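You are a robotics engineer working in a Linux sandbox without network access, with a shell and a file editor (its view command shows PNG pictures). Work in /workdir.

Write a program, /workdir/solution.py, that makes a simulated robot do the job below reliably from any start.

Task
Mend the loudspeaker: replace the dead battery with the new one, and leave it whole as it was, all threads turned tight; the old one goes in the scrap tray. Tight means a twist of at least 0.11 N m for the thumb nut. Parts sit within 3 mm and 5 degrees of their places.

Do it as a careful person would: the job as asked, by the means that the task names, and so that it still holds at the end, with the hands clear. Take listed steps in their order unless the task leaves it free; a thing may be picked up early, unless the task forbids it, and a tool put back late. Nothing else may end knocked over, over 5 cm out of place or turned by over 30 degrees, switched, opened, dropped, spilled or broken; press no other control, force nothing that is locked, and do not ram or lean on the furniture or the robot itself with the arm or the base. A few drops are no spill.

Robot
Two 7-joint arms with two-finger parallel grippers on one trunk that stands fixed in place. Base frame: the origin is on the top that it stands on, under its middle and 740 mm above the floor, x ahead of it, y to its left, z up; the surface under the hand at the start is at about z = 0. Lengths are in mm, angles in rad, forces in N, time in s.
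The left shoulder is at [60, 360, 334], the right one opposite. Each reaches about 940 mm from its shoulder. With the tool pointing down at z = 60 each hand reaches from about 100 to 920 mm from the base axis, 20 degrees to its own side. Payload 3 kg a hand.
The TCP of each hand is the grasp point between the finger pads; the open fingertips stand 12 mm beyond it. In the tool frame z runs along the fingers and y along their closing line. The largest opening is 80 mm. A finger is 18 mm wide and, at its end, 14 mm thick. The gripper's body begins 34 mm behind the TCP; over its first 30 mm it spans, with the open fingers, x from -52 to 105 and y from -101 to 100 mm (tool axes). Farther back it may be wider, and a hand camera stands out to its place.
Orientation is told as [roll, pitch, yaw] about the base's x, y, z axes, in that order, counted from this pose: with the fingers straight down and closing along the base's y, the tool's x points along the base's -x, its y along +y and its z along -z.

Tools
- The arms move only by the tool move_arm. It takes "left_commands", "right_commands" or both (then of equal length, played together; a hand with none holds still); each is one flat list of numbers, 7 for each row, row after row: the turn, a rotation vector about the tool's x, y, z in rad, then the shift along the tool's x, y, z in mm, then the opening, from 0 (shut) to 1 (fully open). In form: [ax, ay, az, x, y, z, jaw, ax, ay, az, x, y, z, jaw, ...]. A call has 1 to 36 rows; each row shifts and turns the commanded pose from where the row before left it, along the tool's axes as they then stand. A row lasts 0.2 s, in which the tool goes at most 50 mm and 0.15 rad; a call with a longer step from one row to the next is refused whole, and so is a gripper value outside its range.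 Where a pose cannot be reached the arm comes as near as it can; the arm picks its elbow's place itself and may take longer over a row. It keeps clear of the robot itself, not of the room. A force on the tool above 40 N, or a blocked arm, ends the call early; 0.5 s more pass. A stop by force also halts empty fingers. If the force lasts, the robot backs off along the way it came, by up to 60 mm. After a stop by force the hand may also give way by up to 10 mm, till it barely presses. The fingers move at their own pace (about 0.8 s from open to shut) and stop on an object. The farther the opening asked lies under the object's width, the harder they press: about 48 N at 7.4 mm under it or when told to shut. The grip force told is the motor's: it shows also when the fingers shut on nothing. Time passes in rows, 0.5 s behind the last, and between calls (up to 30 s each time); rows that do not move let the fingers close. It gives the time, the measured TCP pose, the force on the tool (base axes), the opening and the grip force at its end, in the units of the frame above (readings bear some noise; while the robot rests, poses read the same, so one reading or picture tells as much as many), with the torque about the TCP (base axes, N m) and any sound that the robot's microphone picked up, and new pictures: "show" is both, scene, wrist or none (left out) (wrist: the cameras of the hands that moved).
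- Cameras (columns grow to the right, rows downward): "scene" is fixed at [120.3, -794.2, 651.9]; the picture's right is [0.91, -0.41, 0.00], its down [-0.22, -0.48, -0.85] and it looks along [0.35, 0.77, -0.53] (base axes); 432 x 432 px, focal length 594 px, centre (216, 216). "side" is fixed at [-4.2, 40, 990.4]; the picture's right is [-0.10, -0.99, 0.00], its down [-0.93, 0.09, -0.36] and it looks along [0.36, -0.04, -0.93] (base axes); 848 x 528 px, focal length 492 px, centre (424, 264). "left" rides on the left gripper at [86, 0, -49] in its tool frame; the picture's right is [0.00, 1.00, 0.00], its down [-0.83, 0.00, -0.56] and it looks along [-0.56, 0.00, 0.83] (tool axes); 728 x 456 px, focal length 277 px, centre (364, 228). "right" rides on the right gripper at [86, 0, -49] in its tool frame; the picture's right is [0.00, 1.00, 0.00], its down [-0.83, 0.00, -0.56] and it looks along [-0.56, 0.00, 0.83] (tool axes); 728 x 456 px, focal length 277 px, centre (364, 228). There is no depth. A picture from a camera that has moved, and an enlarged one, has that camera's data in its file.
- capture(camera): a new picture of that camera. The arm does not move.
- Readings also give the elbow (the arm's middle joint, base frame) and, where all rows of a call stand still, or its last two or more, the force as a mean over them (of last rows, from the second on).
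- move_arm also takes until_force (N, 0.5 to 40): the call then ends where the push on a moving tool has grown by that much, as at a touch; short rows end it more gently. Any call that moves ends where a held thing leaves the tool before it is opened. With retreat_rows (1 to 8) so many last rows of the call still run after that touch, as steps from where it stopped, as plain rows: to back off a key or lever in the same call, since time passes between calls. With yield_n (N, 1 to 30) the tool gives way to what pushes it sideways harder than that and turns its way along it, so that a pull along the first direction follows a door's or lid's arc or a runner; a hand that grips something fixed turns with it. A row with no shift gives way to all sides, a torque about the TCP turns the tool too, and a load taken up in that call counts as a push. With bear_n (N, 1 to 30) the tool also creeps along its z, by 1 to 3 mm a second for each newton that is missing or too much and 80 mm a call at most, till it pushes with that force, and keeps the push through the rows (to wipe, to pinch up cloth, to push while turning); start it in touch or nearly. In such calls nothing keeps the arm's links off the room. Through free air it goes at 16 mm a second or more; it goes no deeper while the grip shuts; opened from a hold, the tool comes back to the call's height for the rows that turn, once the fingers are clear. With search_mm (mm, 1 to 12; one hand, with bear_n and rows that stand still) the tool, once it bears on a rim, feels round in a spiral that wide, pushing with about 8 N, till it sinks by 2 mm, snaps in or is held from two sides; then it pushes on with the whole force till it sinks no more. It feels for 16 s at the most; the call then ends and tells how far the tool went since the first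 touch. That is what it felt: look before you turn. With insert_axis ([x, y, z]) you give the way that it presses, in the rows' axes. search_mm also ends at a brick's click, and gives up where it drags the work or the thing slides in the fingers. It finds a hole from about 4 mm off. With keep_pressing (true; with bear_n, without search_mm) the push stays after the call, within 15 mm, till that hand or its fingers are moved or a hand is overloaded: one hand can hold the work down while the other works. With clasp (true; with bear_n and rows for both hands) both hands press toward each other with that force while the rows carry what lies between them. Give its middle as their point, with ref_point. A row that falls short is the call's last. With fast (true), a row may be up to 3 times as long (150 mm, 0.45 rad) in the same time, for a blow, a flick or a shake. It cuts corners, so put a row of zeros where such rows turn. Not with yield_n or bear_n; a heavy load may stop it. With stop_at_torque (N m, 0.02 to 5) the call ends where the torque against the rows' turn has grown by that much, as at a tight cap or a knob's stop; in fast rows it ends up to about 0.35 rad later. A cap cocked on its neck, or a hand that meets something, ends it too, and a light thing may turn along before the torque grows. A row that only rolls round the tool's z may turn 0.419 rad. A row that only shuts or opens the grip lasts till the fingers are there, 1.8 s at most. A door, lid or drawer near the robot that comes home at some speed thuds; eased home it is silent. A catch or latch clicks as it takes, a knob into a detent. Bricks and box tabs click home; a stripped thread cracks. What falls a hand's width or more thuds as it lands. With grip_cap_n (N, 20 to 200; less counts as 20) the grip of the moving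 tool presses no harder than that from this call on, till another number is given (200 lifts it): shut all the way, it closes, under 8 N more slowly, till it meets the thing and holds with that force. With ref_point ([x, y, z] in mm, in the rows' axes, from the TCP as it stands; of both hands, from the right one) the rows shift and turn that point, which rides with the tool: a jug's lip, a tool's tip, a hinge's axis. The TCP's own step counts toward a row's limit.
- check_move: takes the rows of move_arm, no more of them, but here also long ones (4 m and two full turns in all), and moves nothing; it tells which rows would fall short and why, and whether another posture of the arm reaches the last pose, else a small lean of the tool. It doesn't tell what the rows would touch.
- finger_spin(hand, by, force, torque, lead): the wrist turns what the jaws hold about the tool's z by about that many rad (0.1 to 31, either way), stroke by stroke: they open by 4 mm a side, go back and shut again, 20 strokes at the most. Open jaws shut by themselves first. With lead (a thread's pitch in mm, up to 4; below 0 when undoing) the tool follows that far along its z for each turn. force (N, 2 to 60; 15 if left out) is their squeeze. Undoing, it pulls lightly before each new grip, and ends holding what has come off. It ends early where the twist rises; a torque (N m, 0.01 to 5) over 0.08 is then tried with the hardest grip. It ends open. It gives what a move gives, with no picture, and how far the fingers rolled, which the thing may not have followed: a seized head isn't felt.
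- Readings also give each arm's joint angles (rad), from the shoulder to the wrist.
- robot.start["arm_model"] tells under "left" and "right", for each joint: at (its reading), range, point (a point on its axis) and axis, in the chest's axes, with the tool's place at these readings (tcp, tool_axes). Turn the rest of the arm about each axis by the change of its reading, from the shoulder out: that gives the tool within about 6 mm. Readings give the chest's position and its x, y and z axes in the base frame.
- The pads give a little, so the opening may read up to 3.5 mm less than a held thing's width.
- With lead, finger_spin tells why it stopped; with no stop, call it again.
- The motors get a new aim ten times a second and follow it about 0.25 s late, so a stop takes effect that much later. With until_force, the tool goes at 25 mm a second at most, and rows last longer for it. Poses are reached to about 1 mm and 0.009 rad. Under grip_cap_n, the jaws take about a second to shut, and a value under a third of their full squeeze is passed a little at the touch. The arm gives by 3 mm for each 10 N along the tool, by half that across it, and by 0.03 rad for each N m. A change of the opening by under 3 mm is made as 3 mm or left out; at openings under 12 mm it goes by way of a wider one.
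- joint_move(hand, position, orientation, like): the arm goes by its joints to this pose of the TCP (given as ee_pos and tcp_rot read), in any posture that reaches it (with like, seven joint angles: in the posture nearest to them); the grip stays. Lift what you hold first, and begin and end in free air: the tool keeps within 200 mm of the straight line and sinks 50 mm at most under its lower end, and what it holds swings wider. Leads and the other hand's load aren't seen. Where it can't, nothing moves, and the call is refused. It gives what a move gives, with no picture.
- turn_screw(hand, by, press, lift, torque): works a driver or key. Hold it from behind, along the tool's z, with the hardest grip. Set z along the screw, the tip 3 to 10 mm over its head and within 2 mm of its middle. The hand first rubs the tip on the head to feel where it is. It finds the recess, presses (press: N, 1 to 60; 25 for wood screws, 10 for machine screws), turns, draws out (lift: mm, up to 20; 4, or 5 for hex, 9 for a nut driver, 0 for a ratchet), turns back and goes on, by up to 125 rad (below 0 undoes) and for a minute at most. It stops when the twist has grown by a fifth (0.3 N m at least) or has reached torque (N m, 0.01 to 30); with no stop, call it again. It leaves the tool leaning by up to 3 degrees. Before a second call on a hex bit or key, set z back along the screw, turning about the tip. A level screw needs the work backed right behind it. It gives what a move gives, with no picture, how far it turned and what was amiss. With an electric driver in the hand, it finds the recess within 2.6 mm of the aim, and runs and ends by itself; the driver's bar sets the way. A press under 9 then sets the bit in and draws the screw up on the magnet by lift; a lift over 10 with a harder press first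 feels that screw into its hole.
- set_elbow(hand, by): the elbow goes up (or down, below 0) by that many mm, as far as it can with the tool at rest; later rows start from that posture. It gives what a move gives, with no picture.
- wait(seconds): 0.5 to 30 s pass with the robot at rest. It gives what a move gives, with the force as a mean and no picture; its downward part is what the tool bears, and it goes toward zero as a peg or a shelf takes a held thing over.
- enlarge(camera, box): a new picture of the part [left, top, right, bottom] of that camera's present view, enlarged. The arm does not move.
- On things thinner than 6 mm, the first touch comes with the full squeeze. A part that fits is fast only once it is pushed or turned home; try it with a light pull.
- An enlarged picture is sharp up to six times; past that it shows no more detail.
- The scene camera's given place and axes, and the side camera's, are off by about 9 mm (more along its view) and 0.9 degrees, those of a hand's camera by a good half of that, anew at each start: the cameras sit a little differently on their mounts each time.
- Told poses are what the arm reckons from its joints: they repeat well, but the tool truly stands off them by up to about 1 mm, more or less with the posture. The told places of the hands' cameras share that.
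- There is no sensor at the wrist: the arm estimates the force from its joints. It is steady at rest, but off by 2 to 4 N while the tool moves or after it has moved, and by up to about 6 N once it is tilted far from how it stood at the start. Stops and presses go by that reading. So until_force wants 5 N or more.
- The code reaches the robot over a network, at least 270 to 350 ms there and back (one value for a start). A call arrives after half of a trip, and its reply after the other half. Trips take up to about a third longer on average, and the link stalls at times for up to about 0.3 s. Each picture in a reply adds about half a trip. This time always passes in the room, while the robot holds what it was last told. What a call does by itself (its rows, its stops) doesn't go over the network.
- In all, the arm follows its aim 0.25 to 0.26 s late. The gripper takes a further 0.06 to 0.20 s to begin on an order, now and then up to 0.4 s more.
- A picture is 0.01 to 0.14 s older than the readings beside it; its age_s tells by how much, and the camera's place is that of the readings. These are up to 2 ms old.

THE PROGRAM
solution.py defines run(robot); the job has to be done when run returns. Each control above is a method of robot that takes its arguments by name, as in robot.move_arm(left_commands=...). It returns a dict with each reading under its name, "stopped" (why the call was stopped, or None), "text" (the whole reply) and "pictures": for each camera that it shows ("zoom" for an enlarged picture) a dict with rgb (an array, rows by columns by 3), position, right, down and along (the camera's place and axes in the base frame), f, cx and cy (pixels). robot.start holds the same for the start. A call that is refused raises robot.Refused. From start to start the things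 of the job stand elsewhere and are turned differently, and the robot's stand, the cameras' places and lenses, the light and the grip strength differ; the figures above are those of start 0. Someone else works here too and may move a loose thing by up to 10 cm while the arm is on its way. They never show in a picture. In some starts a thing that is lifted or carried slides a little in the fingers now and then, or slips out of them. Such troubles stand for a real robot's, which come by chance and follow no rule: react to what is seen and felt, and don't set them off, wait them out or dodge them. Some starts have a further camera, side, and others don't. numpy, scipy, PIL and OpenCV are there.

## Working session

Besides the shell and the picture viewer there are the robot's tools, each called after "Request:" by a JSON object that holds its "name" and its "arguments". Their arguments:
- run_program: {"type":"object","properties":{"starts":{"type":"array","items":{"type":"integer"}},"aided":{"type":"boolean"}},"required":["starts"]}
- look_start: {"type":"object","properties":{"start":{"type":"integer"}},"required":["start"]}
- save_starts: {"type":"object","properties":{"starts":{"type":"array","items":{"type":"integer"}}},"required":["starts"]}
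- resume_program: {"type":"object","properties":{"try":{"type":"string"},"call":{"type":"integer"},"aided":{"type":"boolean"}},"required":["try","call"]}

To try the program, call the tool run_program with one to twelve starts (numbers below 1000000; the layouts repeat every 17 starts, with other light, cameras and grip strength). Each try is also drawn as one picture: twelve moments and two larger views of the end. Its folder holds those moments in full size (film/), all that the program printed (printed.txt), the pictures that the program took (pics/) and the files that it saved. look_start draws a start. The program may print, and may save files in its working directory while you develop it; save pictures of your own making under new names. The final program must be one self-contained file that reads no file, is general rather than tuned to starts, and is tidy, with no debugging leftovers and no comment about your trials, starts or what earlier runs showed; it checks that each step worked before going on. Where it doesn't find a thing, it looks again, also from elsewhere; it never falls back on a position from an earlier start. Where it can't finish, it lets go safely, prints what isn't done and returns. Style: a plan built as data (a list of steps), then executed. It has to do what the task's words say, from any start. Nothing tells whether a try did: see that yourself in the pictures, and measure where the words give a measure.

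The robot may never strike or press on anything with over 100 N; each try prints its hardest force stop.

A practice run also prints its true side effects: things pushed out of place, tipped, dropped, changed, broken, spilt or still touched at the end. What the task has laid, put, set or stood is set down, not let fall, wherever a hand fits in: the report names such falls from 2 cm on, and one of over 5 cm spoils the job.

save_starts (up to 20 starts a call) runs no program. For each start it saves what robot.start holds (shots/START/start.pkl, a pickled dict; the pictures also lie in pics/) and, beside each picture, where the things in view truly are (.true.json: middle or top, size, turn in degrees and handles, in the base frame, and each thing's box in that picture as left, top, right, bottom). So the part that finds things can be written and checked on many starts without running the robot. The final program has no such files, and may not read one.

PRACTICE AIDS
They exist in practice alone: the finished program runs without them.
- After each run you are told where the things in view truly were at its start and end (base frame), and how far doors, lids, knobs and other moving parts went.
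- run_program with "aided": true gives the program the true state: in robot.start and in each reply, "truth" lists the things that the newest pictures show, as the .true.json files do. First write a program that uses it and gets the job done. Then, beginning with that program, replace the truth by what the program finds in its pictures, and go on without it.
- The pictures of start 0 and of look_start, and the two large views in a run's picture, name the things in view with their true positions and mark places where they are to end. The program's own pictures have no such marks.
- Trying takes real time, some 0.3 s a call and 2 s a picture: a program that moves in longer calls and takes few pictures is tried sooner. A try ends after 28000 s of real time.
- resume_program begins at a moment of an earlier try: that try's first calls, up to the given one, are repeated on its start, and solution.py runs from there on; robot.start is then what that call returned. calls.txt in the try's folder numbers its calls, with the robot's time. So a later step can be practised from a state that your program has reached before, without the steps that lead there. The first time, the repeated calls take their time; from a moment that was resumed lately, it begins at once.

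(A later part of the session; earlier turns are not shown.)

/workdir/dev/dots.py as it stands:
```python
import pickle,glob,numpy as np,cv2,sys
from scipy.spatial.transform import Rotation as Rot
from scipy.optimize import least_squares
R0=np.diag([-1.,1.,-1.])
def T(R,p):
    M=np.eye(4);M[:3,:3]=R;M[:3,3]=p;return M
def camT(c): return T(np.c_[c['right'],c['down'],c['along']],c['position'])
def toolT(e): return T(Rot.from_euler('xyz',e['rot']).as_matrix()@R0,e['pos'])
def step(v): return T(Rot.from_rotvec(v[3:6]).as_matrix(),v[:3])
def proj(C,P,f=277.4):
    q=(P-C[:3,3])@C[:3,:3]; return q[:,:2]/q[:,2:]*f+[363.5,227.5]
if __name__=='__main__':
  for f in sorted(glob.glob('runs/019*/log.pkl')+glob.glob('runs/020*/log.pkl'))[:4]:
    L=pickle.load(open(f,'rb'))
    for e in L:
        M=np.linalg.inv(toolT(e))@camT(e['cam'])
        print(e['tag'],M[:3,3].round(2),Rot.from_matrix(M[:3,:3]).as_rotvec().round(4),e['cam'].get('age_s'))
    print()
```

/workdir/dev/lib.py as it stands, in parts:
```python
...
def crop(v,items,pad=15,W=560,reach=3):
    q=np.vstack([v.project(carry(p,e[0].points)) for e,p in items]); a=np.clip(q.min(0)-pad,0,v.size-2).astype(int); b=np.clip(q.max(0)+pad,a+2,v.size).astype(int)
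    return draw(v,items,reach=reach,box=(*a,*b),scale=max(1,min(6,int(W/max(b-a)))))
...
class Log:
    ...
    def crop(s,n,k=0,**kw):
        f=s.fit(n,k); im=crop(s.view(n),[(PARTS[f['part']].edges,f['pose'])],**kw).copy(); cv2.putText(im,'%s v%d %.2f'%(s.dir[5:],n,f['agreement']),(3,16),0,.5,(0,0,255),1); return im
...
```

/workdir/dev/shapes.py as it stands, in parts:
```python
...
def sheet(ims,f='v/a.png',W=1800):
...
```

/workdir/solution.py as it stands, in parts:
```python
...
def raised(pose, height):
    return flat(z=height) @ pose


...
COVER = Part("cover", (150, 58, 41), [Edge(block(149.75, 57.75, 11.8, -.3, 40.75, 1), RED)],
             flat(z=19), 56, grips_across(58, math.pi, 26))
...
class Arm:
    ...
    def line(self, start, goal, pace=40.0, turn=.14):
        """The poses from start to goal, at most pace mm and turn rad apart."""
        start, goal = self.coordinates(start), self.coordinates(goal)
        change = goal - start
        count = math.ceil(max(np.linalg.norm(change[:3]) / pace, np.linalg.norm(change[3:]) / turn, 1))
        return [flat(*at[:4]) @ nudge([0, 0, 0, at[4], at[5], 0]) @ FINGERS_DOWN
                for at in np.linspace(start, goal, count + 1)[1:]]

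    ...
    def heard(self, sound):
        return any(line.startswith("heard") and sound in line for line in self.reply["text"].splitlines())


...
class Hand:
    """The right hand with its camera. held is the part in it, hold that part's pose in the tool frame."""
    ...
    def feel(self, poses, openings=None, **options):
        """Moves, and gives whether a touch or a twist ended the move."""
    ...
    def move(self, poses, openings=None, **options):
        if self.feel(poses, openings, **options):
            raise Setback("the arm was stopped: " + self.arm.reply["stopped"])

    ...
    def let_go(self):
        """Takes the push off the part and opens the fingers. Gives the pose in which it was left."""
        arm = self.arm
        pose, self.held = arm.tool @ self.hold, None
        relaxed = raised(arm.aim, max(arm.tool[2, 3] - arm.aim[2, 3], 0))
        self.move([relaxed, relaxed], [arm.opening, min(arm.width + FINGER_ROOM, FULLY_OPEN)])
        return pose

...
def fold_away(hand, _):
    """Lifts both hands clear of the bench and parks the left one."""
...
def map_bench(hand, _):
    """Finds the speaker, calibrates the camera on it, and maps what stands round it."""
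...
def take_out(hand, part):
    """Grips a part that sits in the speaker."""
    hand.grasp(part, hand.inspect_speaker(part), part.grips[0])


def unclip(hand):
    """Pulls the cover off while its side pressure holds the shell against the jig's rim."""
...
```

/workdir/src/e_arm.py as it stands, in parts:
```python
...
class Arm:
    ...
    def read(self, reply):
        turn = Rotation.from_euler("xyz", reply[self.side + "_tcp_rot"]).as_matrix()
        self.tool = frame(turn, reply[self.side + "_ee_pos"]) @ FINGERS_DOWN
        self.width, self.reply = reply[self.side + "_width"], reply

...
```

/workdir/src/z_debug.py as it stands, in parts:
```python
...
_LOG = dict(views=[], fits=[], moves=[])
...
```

View /workdir/runs/023_start0/film.png

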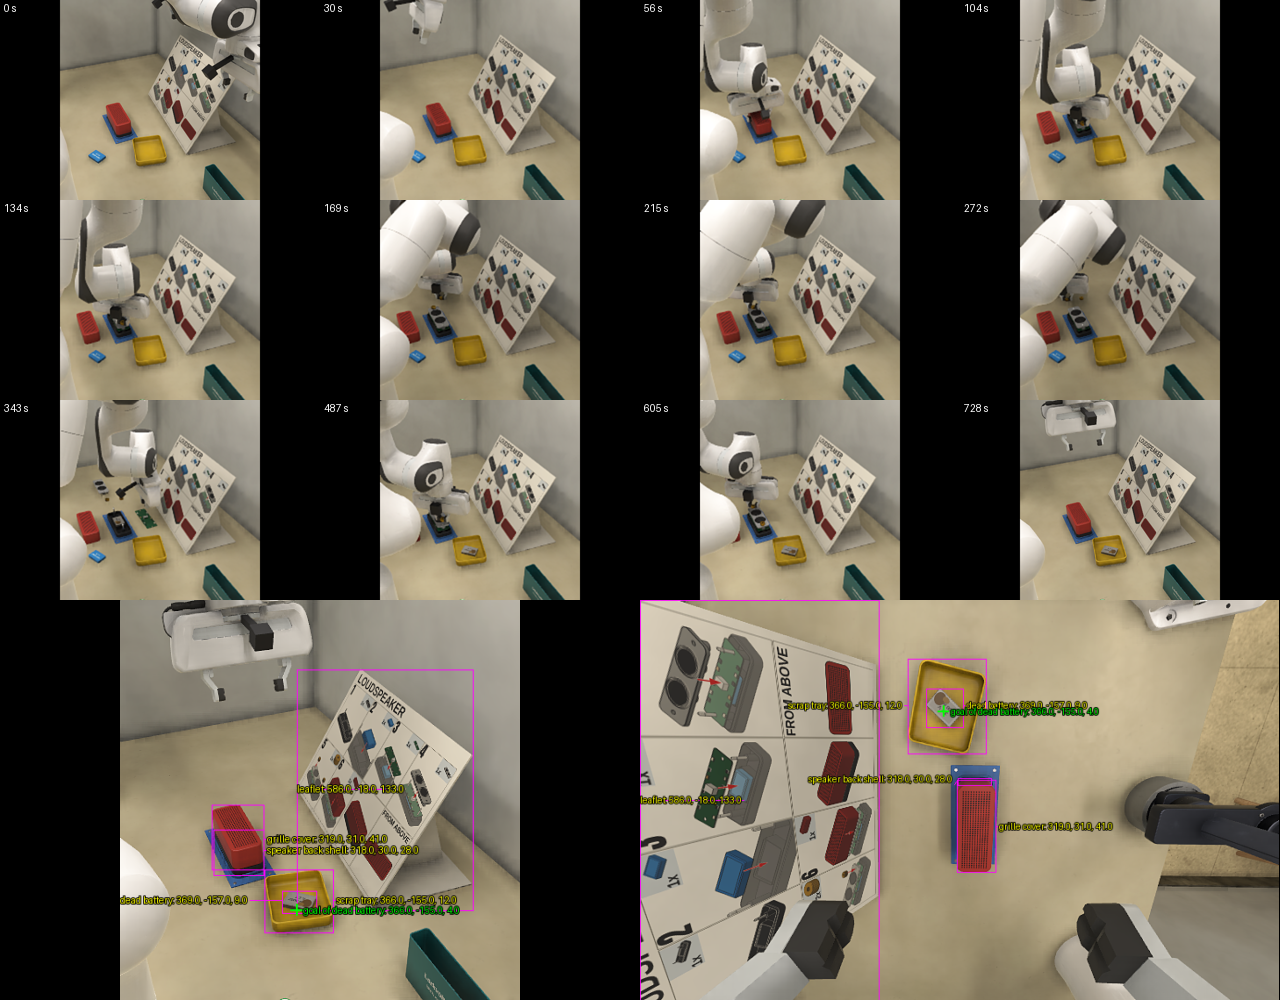

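```bash
cd /workdir && for s in 18 26 27; do echo start $s; grep -oE '^==.*| q-?[0-9.]+' runs/023_start$s/out.txt | tr -d '\n' | sed 's/ q/ /g; s/==/\n==/g' | cut -c1-220; echo; done; for s in 18 27; do grep -E 'fit v[0-9]+ shell|gap|heard|clip_on [(]|went since' runs/023_start$s/out.txt | cut -c1-150; done
```

```text
start 18

== lift the hands clear -0.2 0.1
== find the speaker and map the bench 0.2 0.4 0.5 0.2 0.2 0.1 -0.4
== take off the cover 0.0 0.0 0.0 0.0 0.0 0.0 0.0 0.0 0.0 0.0 0.0 0.0 0.0 0.0
== unscrew the right nut -0.0 -0.0 -0.3 -0.2 -0.2 0.6 -0.2 0.6 -0.2 0.6 -0.2 0.6 -0.2 0.6 -0.2 0.6 -0.2 0.6 -0.2 0.6 -0.2 0.6 0.6 0.6 0.7 0.2 0.2 0.7
== unscrew the left nut 1.1 1.9 2.1 2.2 2.2 2.9 2.2 2.9 2.2 2.9 2.2 2.9 2.2 2.9 2.2 2.9 2.2 2.9 2.1 2.8 2.1 2.9 2.9 2.8 2.3 2.5 2.5 2.0
== take out the driver plate 2.2 2.5 0.1 0.1 0.1 0.1 0.1 -0.1 0.0 0.0 -0.1
== take out the board -0.5 -0.3 -0.2 -0.2 -0.3 -0.1 -0.1 -0.3
== put the dead battery in the scrap tray -0.5 -0.4 -0.3 -0.3 -0.7 -0.8 -0.7 -0.7 -0.7 -0.8
== put in the new battery -0.6 -0.3 0.0 -0.5 -0.4 -0.4 -0.3 -0.3 -0.3 -0.4
== put back the board -0.4 -0.6 -0.4 -0.4 -0.5 -0.5 -0.5 -0.6
== put back the driver plate -0.3 -0.3 -0.3 0.0 0.0 -0.1 -0.1 -0.1 -0.1
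== screw the right nut tight -0.1 -0.3 -0.0 -0.0 0.3 0.4 0.4 0.4 0.4 -0.5 0.4 -0.4 0.4 -0.5 0.4 -0.5 0.4 -0.5 0.4 -0.5 0.4 -0.5 0.4 -0.5 0.4 0.1 0.4 0.3 0.4
== screw the left nut tight 0.2 -0.1 0.0 0.0 0.5 0.5 0.5 0.5 0.5 -0.3 0.5 -0.4 0.5 -0.4 0.5 -0.4 0.5 -0.4 0.5 -0.4 0.5 -0.4 0.5 -0.4 0.5 0.2 0.5 0.5 0.6
== clip the cover on 0.4 0.0 0.0 -0.0 -0.0 -0.0 -0.0 -0.0 0.0 0.0 0.0
== stand back -0.0

start 26

== lift the hands clear -0.1 0.1
== find the speaker and map the bench 0.3 0.4 0.6 0.1 0.1 0.1 0.1
== take off the cover 0.3 0.3 0.2 0.2 0.2 0.2 0.2 0.2 0.2 0.2 0.2 0.3 0.2 0.2 0.3
== unscrew the right nut 0.3 0.2 -0.1 -0.1 -0.1 0.8 -0.1 0.8 -0.1 0.8 -0.1 0.8 -0.1 0.8 -0.1 0.8 -0.1 0.8 -0.1 0.8 -0.1 0.8 0.7 0.8 0.9 0.5 0.5 0.9
== unscrew the left nut 0.7 1.3 1.9 2.1 2.2 2.2 2.9 2.2 2.9 2.2 2.9 2.2 2.9 2.2 2.9 2.2 2.9 2.2 2.9 2.2 2.9 2.2 2.9 2.9 2.8 2.6 2.9 2.7 2.9 2.6 2.9 2.7 2.9 2.6 2.9

start 27

== lift the hands clear 0.1 0.1
== find the speaker and map the bench 0.2 0.3 0.6 -0.0 -0.0 0.0 0.2
== take off the cover 0.1 0.1 0.1 0.1 0.1 0.1 0.1 0.1 0.1 0.1 0.1 0.1 0.2 0.1 0.1 0.2
== unscrew the right nut 0.2 0.1 -0.2 -0.2 -0.2 0.6 -0.2 0.7 -0.2 0.7 -0.2 0.7 -0.2 0.7 -0.2 0.7 -0.2 0.7 -0.2 0.7 -0.2 0.7 0.7 0.7 0.4 0.3 0.3 0.4
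== unscrew the left nut 0.2 0.4 0.3 -0.0 -0.0 -0.0 0.8 -0.0 0.8 -0.0 0.8 -0.0 0.8 -0.0 0.8 -0.0 0.8 -0.0 0.8 -0.0 0.8 0.0 0.8 0.8 0.8 0.9 0.7 0.7 0.9
== take out the driver plate 0.7 1.6 1.6 2.5 2.5 2.5 2.0 2.4 2.4 1.8
== take out the board 1.8 0.6 0.1 0.1 -0.0 -0.0 -0.0 0.2 0.2 0.2 0.3
== put the dead battery in the scrap tray 0.2 0.3 0.3 0.3 0.4 0.3 0.2 0.2 0.4
== put in the new battery 0.4 0.2 0.2 0.2 0.2 0.2 0.2 0.2 0.2 0.3 0.3 0.3 0.3 0.3 0.3 0.4
== put back the board 0.4 0.4 0.3 0.3 0.1 0.1 0.1 0.1
== put back the driver plate 0.1 0.1 0.0 0.0 0.3 0.3 0.3 0.3 0.3 0.3 0.4
== screw the right nut tight 0.4 0.1 0.0 0.0 0.8 0.8 0.8 0.8 0.8 0.5 0.8 0.3 0.8 0.7 0.8 0.0 0.8 0.0 0.8 0.0 0.8 0.0 0.8 0.2 0.8 0.0 0.8 0.0 0.8 0.4 0.8 0.8 0.9
== screw the left nut tight 0.5 0.0 0.3 0.1 0.1 0.4 0.4 0.4 0.4 -0.3 0.5 -0.3 0.5 -0.3 0.5 -0.3 0.6 -0.3 0.6 -0.3 0.6 -0.3 0.6 -0.3 0.6 0.2 0.6 0.6 0.6
== clip the cover on 0.3 -0.2 -0.2 -0.1 -0.1 -0.2 -0.2 -0.2 -0.2 -0.2
== stand back -0.2

#18 t58 remove>unclip (271.1 79.9 49.9 | 90.1 t0.8) d[-5.1, 0.6, -0.1] F[-14.6, 1.2, 1.7] Tz-0.10 w57.4 q0.0 heard: pop
     gap -0.2
     gap -0.3
     gap -0.2
     gap 0.5
     gap -0.3
     gap 3.5
     fit v42 shell (268.6 80.7 3.0 | -90.0 t0.0) -> (268.2 77.4 3.0 | -90.1 t0.0) a0.95 TRUE [268.0, 81.0] -90.0 0 z3.0
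     gap 0.0
     fit v48 shell (268.2 77.4 3.0 | -90.1 t0.0) -> (268.0 77.4 3.0 | -90.1 t0.0) a0.95 TRUE [268.0, 80.0] -90.0 0 z3.0
     gap 0.2
     gap -0.3
     gap -0.3
     gap -0.5
     gap 2.0
#202 t700 clip_on (268.3 79.5 45.9 | 91.3 t0.1) d[0.3, 0.2, 11.8] F[-0.6, 0.2, 2.9] Tz-0.17 w57.4 q0.0 stopped in row 11: TOUCH
#20 t60 remove>unclip (324.5 231.8 52.6 | 89.9 t0.3) d[-1.7, 1.5, 0.6] F[-2.0, 1.5, -2.2] Tz-0.19 w57.5 q0.1 heard: pop
     gap -0.4
     gap -0.2
     gap -0.2
     gap 0.8
     gap -0.2
     gap -0.0
     fit v42 shell (318.1 230.9 3.0 | -89.8 t0.0) -> (318.0 228.4 3.0 | -89.8 t0.0) a0.90 TRUE [318.0, 231.0] -90.0 0 z3.0
     gap -0.2
     gap 0.0
     fit v52 shell (318.0 228.4 3.0 | -89.8 t0.0) -> (318.2 228.6 3.0 | -90.2 t0.0) a0.97 TRUE [318.0, 230.0] -90.0 0 z3.0
     gap 0.2
     gap 10.1
#144 t483 fit>insert (318.0 229.8 50.6 | 90.5 t1.9) d[-1.0, -0.8, -11.1] F[0.4, 0.6, -1.6] Tz0.00 w45.4 q0.3 the right tool went since the first touch
     gap 0.1
     gap 0.2
     gap 1.5
#217 t729 clip_on (318.4 230.6 46.1 | 90.0 t0.3) d[-0.2, 0.7, 11.9] F[0.9, 0.5, -0.4] Tz0.07 w57.5 q-0.2 stopped in row 12: TOUCH
```

```bash
cd /workdir && cat > dev/t1.py <<'E'
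exec(open('dev/lib.py').read())
ims=[]
for r in ('023_start0','023_start18','023_start27'):
    L=Log(r)
    fs=[f for f in L.fits if f['part']=='shell']
    ims+= [L.crop(f['view']) for f in fs]
sheet(ims)
E
python dev/t1.py; grep -n "def sheet" -A14 dev/*.py | head -30; sed -n '/def joint/,/^if __name__/p' dev/shapes.py
```

```text
dev/shapes.py:26:def sheet(ims,f='v/a.png',W=1800):
dev/shapes.py-27-    rows=[[]]
dev/shapes.py-28-    for im in ims:
dev/shapes.py-29-        if sum(i.shape[1] for i in rows[-1])+im.shape[1]>W: rows.append([])
dev/shapes.py-30-        rows[-1].append(im)
dev/shapes.py-31-    out=[]
dev/shapes.py-32-    for r in rows:
dev/shapes.py-33-        h=max(i.shape[0] for i in r); R=np.zeros((h,W,3),np.uint8); x=0
dev/shapes.py-34-        for i in r: R[:i.shape[0],x:x+i.shape[1]]=i; x+=i.shape[1]
dev/shapes.py-35-        out.append(R)
dev/shapes.py-36-    cv2.imwrite(f,np.vstack(out))
dev/shapes.py-37-if __name__=='__main__':
dev/shapes.py-38-    S=lambda z:flat(317.3,29.8,z,-QUARTER)
dev/shapes.py-39-    ims=[]
dev/shapes.py-40-    print('plate'); ims+=joint([(old(9,34),S(31)),(old(9,35),S(31)),(old(9,39),S(31)),(old(13,94),S(31)),(old(13,95),S(31))],
def joint(obs,make,x0,groups=None,reach=(8,5,3,3),pr=.3):
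    """obs (view,pose); per-group planar offsets"""
    groups=groups or list(range(len(obs))); ng=max(groups)+1; k0=len(x0)
    x=np.r_[x0,np.zeros(3*ng)].astype(float); xi=x.copy()
    PO=lambda y,i: obs[i][1]@flat(y[k0+3*groups[i]],y[k0+3*groups[i]+1],0,y[k0+3*groups[i]+2]/60)
    for rc in reach:
        E=make(x); M=[]
        for i,(v,_) in enumerate(obs):
            for k,e in enumerate(E):
                p,n,px,ok=v.trace(e,PO(x,i),rc); M.append((v,i,k,n[ok],px[ok]))
        def res(y):
            E=make(y); r=[]
            for v,i,k,n,px in M:
                if len(n): r.append((v.project(carry(PO(y,i),E[k].points))@n.T).max(0)-(px*n).sum(1))
            return np.concatenate(r+[(y-xi)*pr])
        x=least_squares(res,x,loss='cauchy',f_scale=max(.5,rc/6)).x
    r=res(x); print('shape',x[:k0].round(2),'off',x[k0:].reshape(-1,3).round(1).tolist(),'med',np.median(abs(r)).round(2),'in',(abs(r)<1).mean().round(2))
    ims=[]
    for i,(v,_) in enumerate(obs):
        q=v.project(carry(PO(x,i),make(x)[0].points)); a=np.clip(q.min(0)-15,0,v.size).astype(int); b=np.clip(q.max(0)+15,0,v.size).astype(int)
        s=max(1,min(5,int(560/max(b-a))))
        ims.append(draw(v,[(make(x),PO(x,i))],box=(*a,*b),scale=s))
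    return ims
def sheet(ims,f='v/a.png',W=1800):
    rows=[[]]
    for im in ims:
        if sum(i.shape[1] for i in rows[-1])+im.shape[1]>W: rows.append([])
        rows[-1].append(im)
    out=[]
    for r in rows:
        h=max(i.shape[0] for i in r); R=np.zeros((h,W,3),np.uint8); x=0
        for i in r: R[:i.shape[0],x:x+i.shape[1]]=i; x+=i.shape[1]
        out.append(R)
    cv2.imwrite(f,np.vstack(out))
if __name__=='__main__':
```

View /workdir/v/a.png

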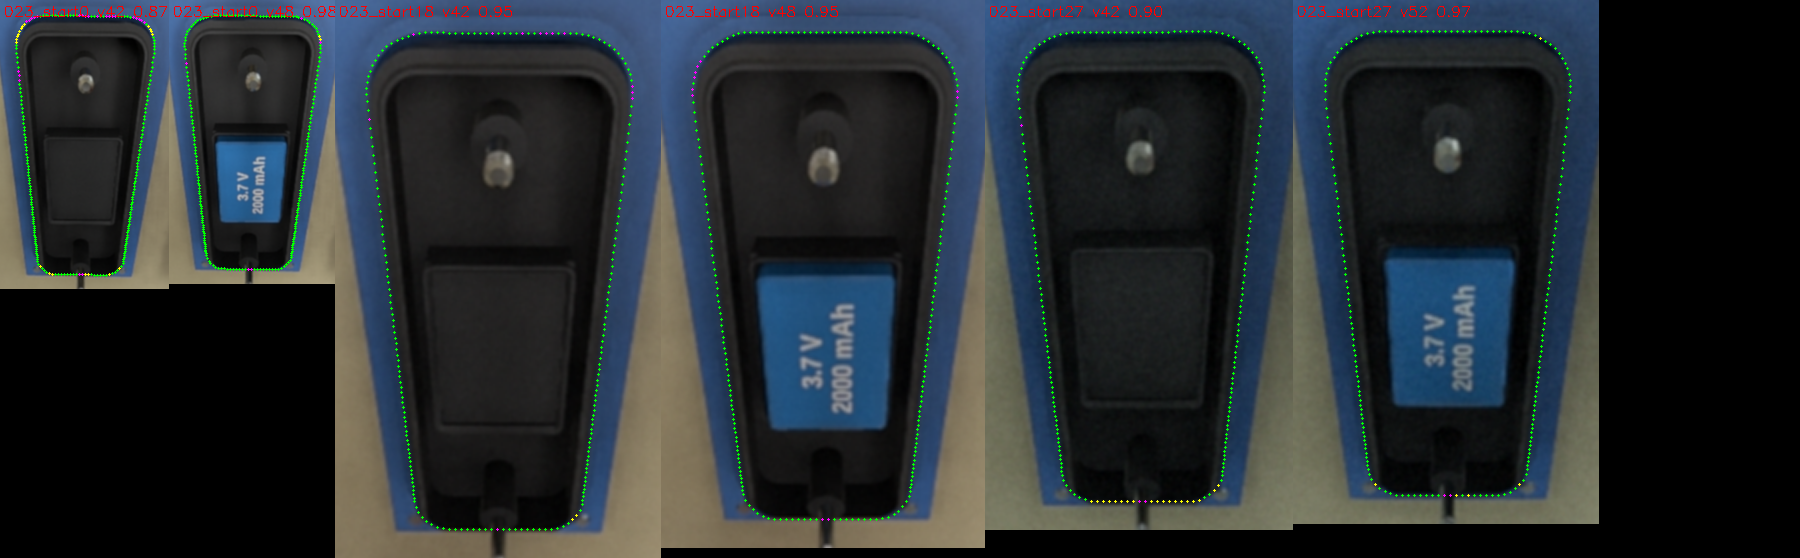

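```bash
cd /workdir && cat > mk.sh <<'E'
#!/bin/bash
cd /workdir; cat src/[a-g]_*.py src/z_debug.py $1 > solution.py; python -m pyflakes solution.py; python -c "import solution"
E
chmod +x mk.sh; cat > dev/x1.py <<'E'
def _run(robot):
    hand = Hand(robot); _LOG["hand"] = hand; arm = hand.arm; bench = hand.bench
    fold_away(hand, None); map_bench(hand, None)
    take_out(hand, COVER); start = arm.aim; unclip(hand)
    def shell():
        print([(o["name"], o["centre"], o["yaw"], o.get("tilt")) for o in robot.capture(camera="scene").get("truth", []) if "centre" in o and ("cover" in o["name"] or "shell" in o["name"])])
    shell()
    hand.feel(arm.line(arm.aim, raised(start, -5), 1.5), until_force=8); shell()
    top = arm.aim
    for d in (2, 4, 6, 8, 10, 11.5):
        hand.feel([raised(top, -d)] * 4)
        if arm.heard("click"): break
    shell()
    hand.let_go(); shell()
    hand.move(arm.line(arm.aim, raised(arm.aim, 45)))
    hand.move([arm.aim], 0)
    hand.feel(arm.line(arm.aim, raised(arm.aim, -25), 2), until_force=6)
    top = arm.aim
    for d in (2, 4, 6, 8, 10, 11.5):
        hand.feel([raised(top, -d)] * 4)
        if arm.heard("click"): break
    hand.move(arm.line(arm.aim, raised(arm.aim, 45))); shell()
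E
./mk.sh dev/x1.py
```

```text
python3.13: No module named pyflakes
```

Request:
{"name": "run_program", "arguments": {"starts": [0], "aided": true}}

```text
start 0: the program ran to its end; ended at 90 s after 41 calls; force stops 0; side effects: none; picture: runs/024_start0/film.png
truly, at the start (base frame, mm): new battery middle [201.0, -104.0, 5.0], turned -62.0 degrees; grille cover middle [318.0, 30.0, 40.0], turned -90.0 degrees; scrap tray top [366.0, -155.0, 4.0], turned -103.0 degrees; power bank sleeve middle [468.0, -425.0, 41.0], turned -90.0 degrees; leaflet middle [586.0, -18.0, 133.0], turned -95.0 degrees; upper cell spacer middle [403.0, -490.0, 12.0], turned -90.0 degrees; scrap tray middle [366.0, -155.0, 12.0], turned 77.0 degrees; round cell middle [258.0, -380.0, 36.0], turned -90.0 degrees; lower cell spacer middle [338.0, -490.0, 7.0], turned -90.0 degrees; round cell middle [258.0, -414.0, 36.0], turned -90.0 degrees; round cell middle [258.0, -448.0, 36.0], turned -90.0 degrees; round cell middle [258.0, -482.0, 36.0], turned -90.0 degrees; usb module middle [408.0, -605.0, 6.0], turned -90.0 degrees; leaflet middle [637.0, -690.0, 133.0], turned -90.0 degrees; round cell middle [258.0, -516.0, 36.0], turned -90.0 degrees
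truly, at the end (base frame, mm): new battery middle [201.0, -104.0, 5.0], turned -62.0 degrees; grille cover middle [318.0, 30.0, 40.0], turned -90.0 degrees; scrap tray top [366.0, -155.0, 4.0], turned -103.0 degrees; speaker back shell middle [318.0, 30.0, 28.0], turned -90.0 degrees; scrap tray middle [366.0, -155.0, 12.0], turned 77.0 degrees; leaflet middle [586.0, -18.0, 133.0], turned -95.0 degrees; round cell middle [258.0, -380.0, 36.0], turned -90.0 degrees
 cpu 3
```

```bash
cd /workdir && sed -n '/unclip/,$p' runs/024_start0/out.txt | cut -c1-200
```

```text
#13 t52 _run>unclip (319.3 30.4 45.9 | 89.8 t0.9) d[-6.9, 0.4, 0.9] F[-20.4, -1.1, 7.1] Tz-0.18 w57.4 q0.1
#14 t53 _run>unclip (319.4 30.4 46.0 | 89.8 t1.1) d[-6.8, 0.4, -1.0] F[-18.8, -0.2, 2.2] Tz-0.17 w57.4 q0.1
#15 t54 _run>unclip (319.4 30.4 46.0 | 89.9 t1.1) d[-6.8, 0.4, -2.0] F[-18.0, 0.8, -0.5] Tz-0.18 w57.4 q0.1
#16 t55 _run>unclip (319.5 30.4 46.1 | 89.9 t1.2) d[-6.7, 0.4, -2.9] F[-17.1, 1.5, -3.1] Tz-0.18 w57.4 q0.1
#17 t56 _run>unclip (320.8 30.4 49.5 | 90.0 t0.7) d[-5.4, 0.4, -0.5] F[-13.5, 0.2, 0.3] Tz-0.05 w57.4 q0.1 heard: pop
#18 t57 _run>unclip (318.3 30.2 50.6 | 89.8 t0.3) d[0.1, 0.2, 0.6] F[-0.5, -1.6, -2.1] Tz-0.09 w57.4 q0.1
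[('grille cover', [318.0, 30.0, 44.0], -90.0, 0), ('speaker back shell', [318.0, 30.0, 28.0], -90.0, 0)]
#19 t60 _run (318.5 30.4 46.5 | 89.8 t0.3) d[0.3, 0.4, 6.5] F[-0.3, -1.5, -0.7] Tz0.05 w57.4 q0.1 stopped in row 5: TOUCH
[('grille cover', [319.0, 30.0, 41.0], -90.0, 0), ('speaker back shell', [318.0, 30.0, 28.0], -90.0, 0)]
#20 t62 _run (318.5 30.6 46.4 | 89.8 t0.3) d[0.3, 0.6, 1.9] F[-1.0, -2.3, 3.6] Tz0.04 w57.4 q0.1
#21 t63 _run (318.6 30.6 46.4 | 89.8 t0.3) d[0.4, 0.6, 3.9] F[-1.1, -1.9, 8.1] Tz0.04 w57.4 q0.1
#22 t65 _run (318.7 30.8 46.3 | 89.8 t0.3) d[0.5, 0.8, 5.8] F[-2.0, -3.2, 13.4] Tz0.02 w57.4 q0.1
#23 t66 _run (318.7 31.2 46.1 | 89.8 t0.3) d[0.5, 1.2, 7.6] F[-3.0, -4.8, 18.5] Tz0.02 w57.4 q0.1
#24 t68 _run (318.8 31.3 46.0 | 89.9 t0.2) d[0.6, 1.3, 9.5] F[-3.9, -6.7, 24.0] Tz0.07 w57.4 q0.1
#25 t70 _run (318.3 30.9 45.1 | 89.9 t0.3) d[0.1, 0.9, 10.1] F[-5.7, -9.1, 25.1] Tz0.09 w57.4 q0.1 heard: snap
[('grille cover', [318.0, 30.0, 40.0], -90.0, 0), ('speaker back shell', [318.0, 30.0, 28.0], -90.0, 0)]
#26 t72 _run>let_go (318.4 30.4 44.8 | 89.9 t0.1) d[0.2, 0.4, -0.3] F[-0.4, -2.4, -0.9] Tz-0.04 w67.4 q0.1
[('grille cover', [318.0, 30.0, 40.0], -90.0, 0), ('speaker back shell', [318.0, 30.0, 28.0], -90.0, 0)]
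#27 t73 _run (317.9 29.4 90.2 | 90.0 t0.1) d[-0.3, -0.6, 0.1] F[-0.7, 0.9, -3.0] Tz-0.16 w67.4 q0.1
#28 t75 _run (318.0 29.5 90.0 | 89.9 t0.1) d[-0.2, -0.5, -0.1] F[-0.9, 0.9, -3.0] Tz-0.16 w0.0 q0.1
#29 t78 _run (319.0 30.4 72.7 | 89.9 t0.1) d[0.8, 0.4, 7.6] F[2.0, -0.1, 1.5] Tz0.02 w0.0 q0.1 stopped in row 11: TOUCH
#30 t80 _run (318.9 30.5 72.6 | 89.8 t0.1) d[0.7, 0.5, 1.9] F[2.5, -2.0, 5.8] Tz0.01 w0.0 q0.1
#31 t81 _run (318.9 30.5 72.5 | 89.9 t0.2) d[0.7, 0.5, 3.8] F[0.8, -0.7, 10.5] Tz0.00 w0.0 q0.1
#32 t83 _run (319.0 30.5 72.5 | 89.9 t0.2) d[0.8, 0.5, 5.8] F[-0.4, -2.3, 15.5] Tz0.01 w0.0 q0.1
#33 t85 _run (319.1 30.5 72.4 | 89.9 t0.2) d[0.9, 0.5, 7.7] F[-1.4, -4.2, 20.8] Tz0.03 w0.0 q0.1
#34 t86 _run (319.1 30.5 72.3 | 89.9 t0.2) d[0.9, 0.5, 9.6] F[-2.8, -6.0, 26.1] Tz0.02 w0.0 q0.1
#35 t88 _run (319.0 30.5 72.3 | 89.9 t0.3) d[0.8, 0.5, 11.1] F[-1.3, -7.8, 28.5] Tz0.06 w0.0 q0.1
#36 t89 _run (318.6 29.9 105.7 | 89.9 t0.1) d[0.4, -0.1, -0.5] F[0.9, -1.7, -1.3] Tz-0.05 w0.0 q0.1
[('grille cover', [318.0, 30.0, 40.0], -90.0, 0), ('speaker back shell', [318.0, 30.0, 28.0], -90.0, 0)]
```

```bash
cd /workdir && sed -n '/== screw the right/,/== screw the left/p' runs/023_start27/out.txt | grep -v "w2[67]" | sed 's/>look_from>look//; s/screw_on>//' | cut -c1-150 | tail -22; sed -n '/== put the dead/,/== put in/p' runs/023_start18/out.txt | sed 's/>look_from>look//' | cut -c1-150 | tail -14;  sed -n '/== put back the driver/,/== screw/p' runs/023_start27/out.txt | sed 's/>look_from>look//' | cut -c1-330 | tail -14
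```

```text
#151 t501 bring>fetch>grasp>look (399.8 94.9 14.7 | 0.0 t0.2) d[0.2, 0.1, 0.4] F[3.1, 2.0, 1.1] Tz0.03 w16.8 q0.0
     fit v64 right nut (399.6 94.8 0.0 | 179.9 t0.0) -> (399.0 94.9 0.0 | 179.5 t0.0) a0.83 TRUE [399.0, 95.0] 20.0 0 z0.0
     fit v64 right nut (399.0 94.9 0.0 | 179.5 t0.0) -> (398.6 94.9 0.3 | 179.5 t1.8) a0.83 TRUE [399.0, 95.0] 20.0 0 z0.0
#152 t509 insert>lower (323.9 166.1 77.6 | -135.2 t0.3) d[0.5, 0.2, -0.1] F[0.9, 0.5, -1.5] Tz-0.02 w16.8 q0.8
#153 t511 insert>lower (318.1 171.0 77.7 | -119.4 t0.1) d[-0.0, 0.2, 0.0] F[0.4, -0.3, -1.0] Tz-0.04 w16.8 q0.8
     fit v65 right nut (318.6 172.1 63.3 | 60.1 t1.7) -> (318.2 171.3 62.7 | 60.1 t3.2) a0.86 TRUE [318.0, 171.0] -73.0 0 z63.0
     fit v65 right nut (318.6 172.1 63.3 | 60.1 t1.7) -> (318.6 172.1 63.3 | 60.1 t1.7) a0.84 TRUE [318.0, 171.0] -73.0 0 z63.0
#154 t514 insert>lower (317.7 171.6 66.2 | -119.4 t0.1) d[-0.4, 0.8, 5.1] F[1.6, 2.3, 1.5] Tz0.02 w16.8 q0.8 stopped in row 11: TOUCH
     gap 0.1
#157 t519 stroke (318.5 171.9 65.6 | 149.1 t0.0) d[0.0, 0.4, 0.5] F[-0.2, 1.9, -3.7] Tz0.13 w16.7 q0.5 stopped in row 6: TWIST
#159 t525 stroke (318.8 172.6 65.1 | 60.3 t0.3) d[0.3, 1.1, 0.2] F[2.9, 0.7, -0.7] Tz-0.07 w16.7 q0.3 stopped in row 10: TWIST
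#161 t530 stroke (318.4 172.1 65.8 | -167.9 t0.2) d[-0.1, 0.6, 1.3] F[0.6, 1.2, -1.5] Tz0.01 w16.7 q0.7 stopped in row 4: TWIST
#163 t536 stroke (318.7 171.9 64.5 | -22.9 t0.1) d[0.2, 0.4, 0.1] F[-1.7, 0.4, -1.8] Tz0.07 w16.8 q0.0
#165 t544 stroke (318.5 171.8 64.4 | -22.8 t0.2) d[0.0, 0.3, 0.6] F[1.6, 1.9, 0.6] Tz-0.06 w16.3 q0.0
#167 t552 stroke (318.4 171.7 64.5 | -23.1 t0.1) d[-0.1, 0.2, 1.3] F[1.6, 1.4, 0.9] Tz0.01 w16.7 q0.0
#169 t560 stroke (318.6 172.0 63.5 | -23.0 t0.1) d[0.1, 0.5, 0.9] F[1.3, 0.7, -1.5] Tz-0.07 w16.8 q0.0
#171 t569 stroke (318.9 172.2 63.1 | 32.8 t0.3) d[0.4, 0.7, 1.0] F[1.8, 2.3, -1.7] Tz-0.05 w16.5 q0.2 stopped in row 11: TWIST
#173 t576 stroke (318.5 172.1 61.6 | -22.6 t0.2) d[0.0, 0.6, 0.0] F[0.8, 2.9, -0.8] Tz0.01 w16.8 q0.0
#175 t586 stroke (318.6 171.7 62.2 | -22.8 t0.3) d[0.1, 0.2, 1.2] F[1.8, 1.8, -0.7] Tz-0.12 w16.3 q0.0
#177 t593 stroke (318.5 171.1 61.7 | 101.0 t0.3) d[0.0, -0.4, 0.7] F[5.3, 0.0, -1.3] Tz-0.06 w16.3 q0.4 stopped in row 8: TWIST
#179 t597 stroke (317.7 171.3 60.8 | -120.9 t0.1) d[-0.8, -0.2, -0.2] F[2.3, 0.0, -1.0] Tz0.07 w16.3 q0.8 stopped in row 3: TWIST
== screw the left nut tight
     fit v38 dead battery (268.2 80.0 18.0 | -89.9 t0.0) -> (268.2 80.4 17.9 | -89.9 t0.3) a0.51 TRUE [268.0, 81.0] -90.0 0 z18.0
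#103 t362 scrap (222.4 -167.2 97.7 | 13.3 t17.1) d[0.4, 1.1, -0.5] F[-0.3, 2.4, 1.2] Tz0.16 w32.5 q-0.7
     fit v39 scrap tray (215.8 -169.7 -0.0 | 133.1 t0.0) -> (214.3 -171.5 0.0 | 132.9 t0.0) a0.80 TRUE [216.0, -171.0] -47.0 0 z0.0
#104 t365 scrap>lower (221.7 -168.3 57.3 | 13.4 t17.0) d[-0.3, 0.0, -0.9] F[-1.5, 1.0, -1.2] Tz0.19 w32.5 q-0.8
     fit v40 dead battery (215.8 -169.6 40.3 | -166.6 t17.5) -> (211.6 -171.3 41.4 | -167.4 t10.9) a0.68 TRUE [217.0, -169.0] -167.0 17 z33.0
     fit v40 dead battery (215.8 -169.6 40.3 | -166.6 t17.5) -> (215.8 -169.6 40.3 | -166.6 t17.5) a0.42 TRUE [217.0, -169.0] -167.0 17 z33.0
#105 t368 scrap>lower (228.0 -166.5 30.3 | 13.9 t23.4) d[0.0, -0.1, 9.6] F[-1.7, 1.4, 1.6] Tz0.12 w32.5 q-0.7 stopped in row 11: TOUCH
#106 t370 scrap>lower (227.6 -166.0 29.3 | 14.1 t23.3) d[-0.4, 0.4, 8.6] F[-1.1, 1.5, -1.1] Tz0.14 w32.5 q-0.7 stopped in row 3: TOUCH
     gap 3.5
#107 t371 scrap>let_go (227.7 -166.0 29.4 | 14.1 t23.3) d[-0.3, 0.4, 0.1] F[-1.2, 1.7, -0.6] Tz0.15 w42.7 q-0.7
#108 t373 scrap>look (228.0 -166.7 119.2 | 13.9 t23.6) d[0.0, -0.3, -0.1] F[-2.0, 1.5, -0.4] Tz0.04 w42.7 q-0.8
     fit v41 scrap tray (214.3 -171.5 0.0 | 132.9 t0.0) -> (214.8 -171.9 0.0 | 133.0 t0.0) a1.00 TRUE [216.0, -171.0] -47.0 0 z0.0
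     fit v41 dead battery (215.5 -169.3 4.0 | -166.8 t0.0) -> (222.8 -166.5 4.0 | -165.6 t0.0) a0.49 TRUE [223.0, -167.0] -165.0 0 z4.0
== put in the new battery
     fit v59 driver plate (205.5 -54.3 -0.0 | -179.5 t0.0) -> (205.4 -54.1 0.0 | -179.6 t0.0) a0.86 TRUE [205.0, -55.0] -180.0 0 z0.0
     fit v59 driver plate (205.4 -54.1 0.0 | -179.6 t0.0) -> (205.2 -54.0 0.3 | -179.6 t0.1) a0.89 TRUE [205.0, -55.0] -180.0 0 z0.0
#141 t470 fit>insert>lower (318.6 230.6 72.8 | 89.6 t0.2) d[-0.4, -0.0, 0.0] F[2.2, -0.4, -3.0] Tz0.07 w45.4 q0.3
     fit v60 driver plate (318.6 230.3 52.3 | -90.4 t0.2) -> (318.6 230.2 52.4 | -90.4 t0.2) a0.97 TRUE [318.0, 230.0] -90.0 0 z52.0
     fit v60 driver plate (318.6 230.3 52.3 | -90.4 t0.2) -> (318.6 230.3 52.3 | -90.4 t0.2) a0.98 TRUE [318.0, 230.0] -90.0 0 z52.0
#142 t472 fit>insert>lower (319.3 231.0 65.0 | 89.7 t0.5) d[0.3, 0.4, 18.4] F[1.0, -1.2, -1.6] Tz0.15 w45.4 q0.3 stopped in row 7: TOUCH
#143 t474 fit>insert>lower (319.0 230.8 61.7 | 89.7 t0.3) d[0.0, 0.2, 15.1] F[1.5, 0.6, -1.9] Tz0.31 w45.4 q0.3 stopped in row 6: TOUCH
     gap 10.1
#144 t483 fit>insert (318.0 229.8 50.6 | 90.5 t1.9) d[-1.0, -0.8, -11.1] F[0.4, 0.6, -1.6] Tz0.00 w45.4 q0.3 the right tool went since the first touch: [-0.9, -1.0, -2.9] stopped in row 2: it sank and bears again, or is held from two sides; the commanded pose is now the measured one
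#145 t484 fit>insert (318.0 229.9 50.6 | 90.5 t1.9) d[0.0, 0.1, 3.0] F[-0.3, -1.8, 3.1] Tz-0.03 w45.4 q0.3
#146 t486 fit>let_go (318.0 229.9 50.4 | 90.5 t2.0) d[0.0, 0.1, -0.2] F[0.3, -0.7, -1.5] Tz0.00 w55.4 q0.3
#147 t488 fit>inspect_speaker (318.9 229.8 111.9 | 89.4 t0.2) d[-0.0, -0.7, 0.1] F[0.7, 1.4, -0.8] Tz0.02 w80.1 q0.4
     fit v61 driver plate (318.9 230.5 30.8 | -90.3 t0.0) -> (318.2 229.3 30.8 | -89.6 t0.0) a0.96 TRUE [318.0, 229.0] -89.0 0 z31.0
== screw the right nut tight
```

```bash
cd /workdir && cat > dev/t_nut.py <<'E'
import sys,pickle,glob,math,re
for d in sorted(glob.glob('runs/'+sys.argv[1]+'*')):
    out=[];prev=None
    for l in open(d+'/out.txt'):
        if l.startswith('== screw'): out.append([]); prev=None
        m=re.match(r'#\d+ t\d+ screw_on>\S*stroke \(.* \| (\S+) t.* w(\S+) ',l)
        if m:
            y,w=map(float,m.groups())
            if w<20: out[-1].append('%.2f%s'%(math.radians((prev-y+20)%360-20),'*'*('TWIST' in l)))
            prev=y
    for o in out: print(d[5:],'%.1f'%sum(float(x.strip('*')) for x in o),' '.join(o))
E
python dev/t_nut.py 023; grep -h "heard" runs/023*/out.txt | grep -o "heard.*" | sort | uniq -c
```

```text
023_start0 39.6 4.60 4.61 4.60 4.60 0.44* 4.61 4.60 4.61 4.61 1.87* 0.48*
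023_start0 38.7 4.60 4.61 4.60 4.60 4.61 4.60 4.61 4.60 1.67* 0.19*
023_start18 38.3 4.60 4.61 4.60 4.61 4.61 4.60 4.60 4.60 1.28* 0.20*
023_start18 38.8 4.60 4.61 4.60 4.60 4.61 4.61 4.60 4.60 1.88* 0.08*
023_start27 39.3 1.60* 3.15* 0.85* 4.60 4.60 4.61 4.61 3.63* 4.60 4.60 2.44* 0.04*
023_start27 38.7 4.60 4.60 4.60 4.60* 4.60 4.60 4.61 4.60 1.84* 0.05*
      4 heard: pop
```

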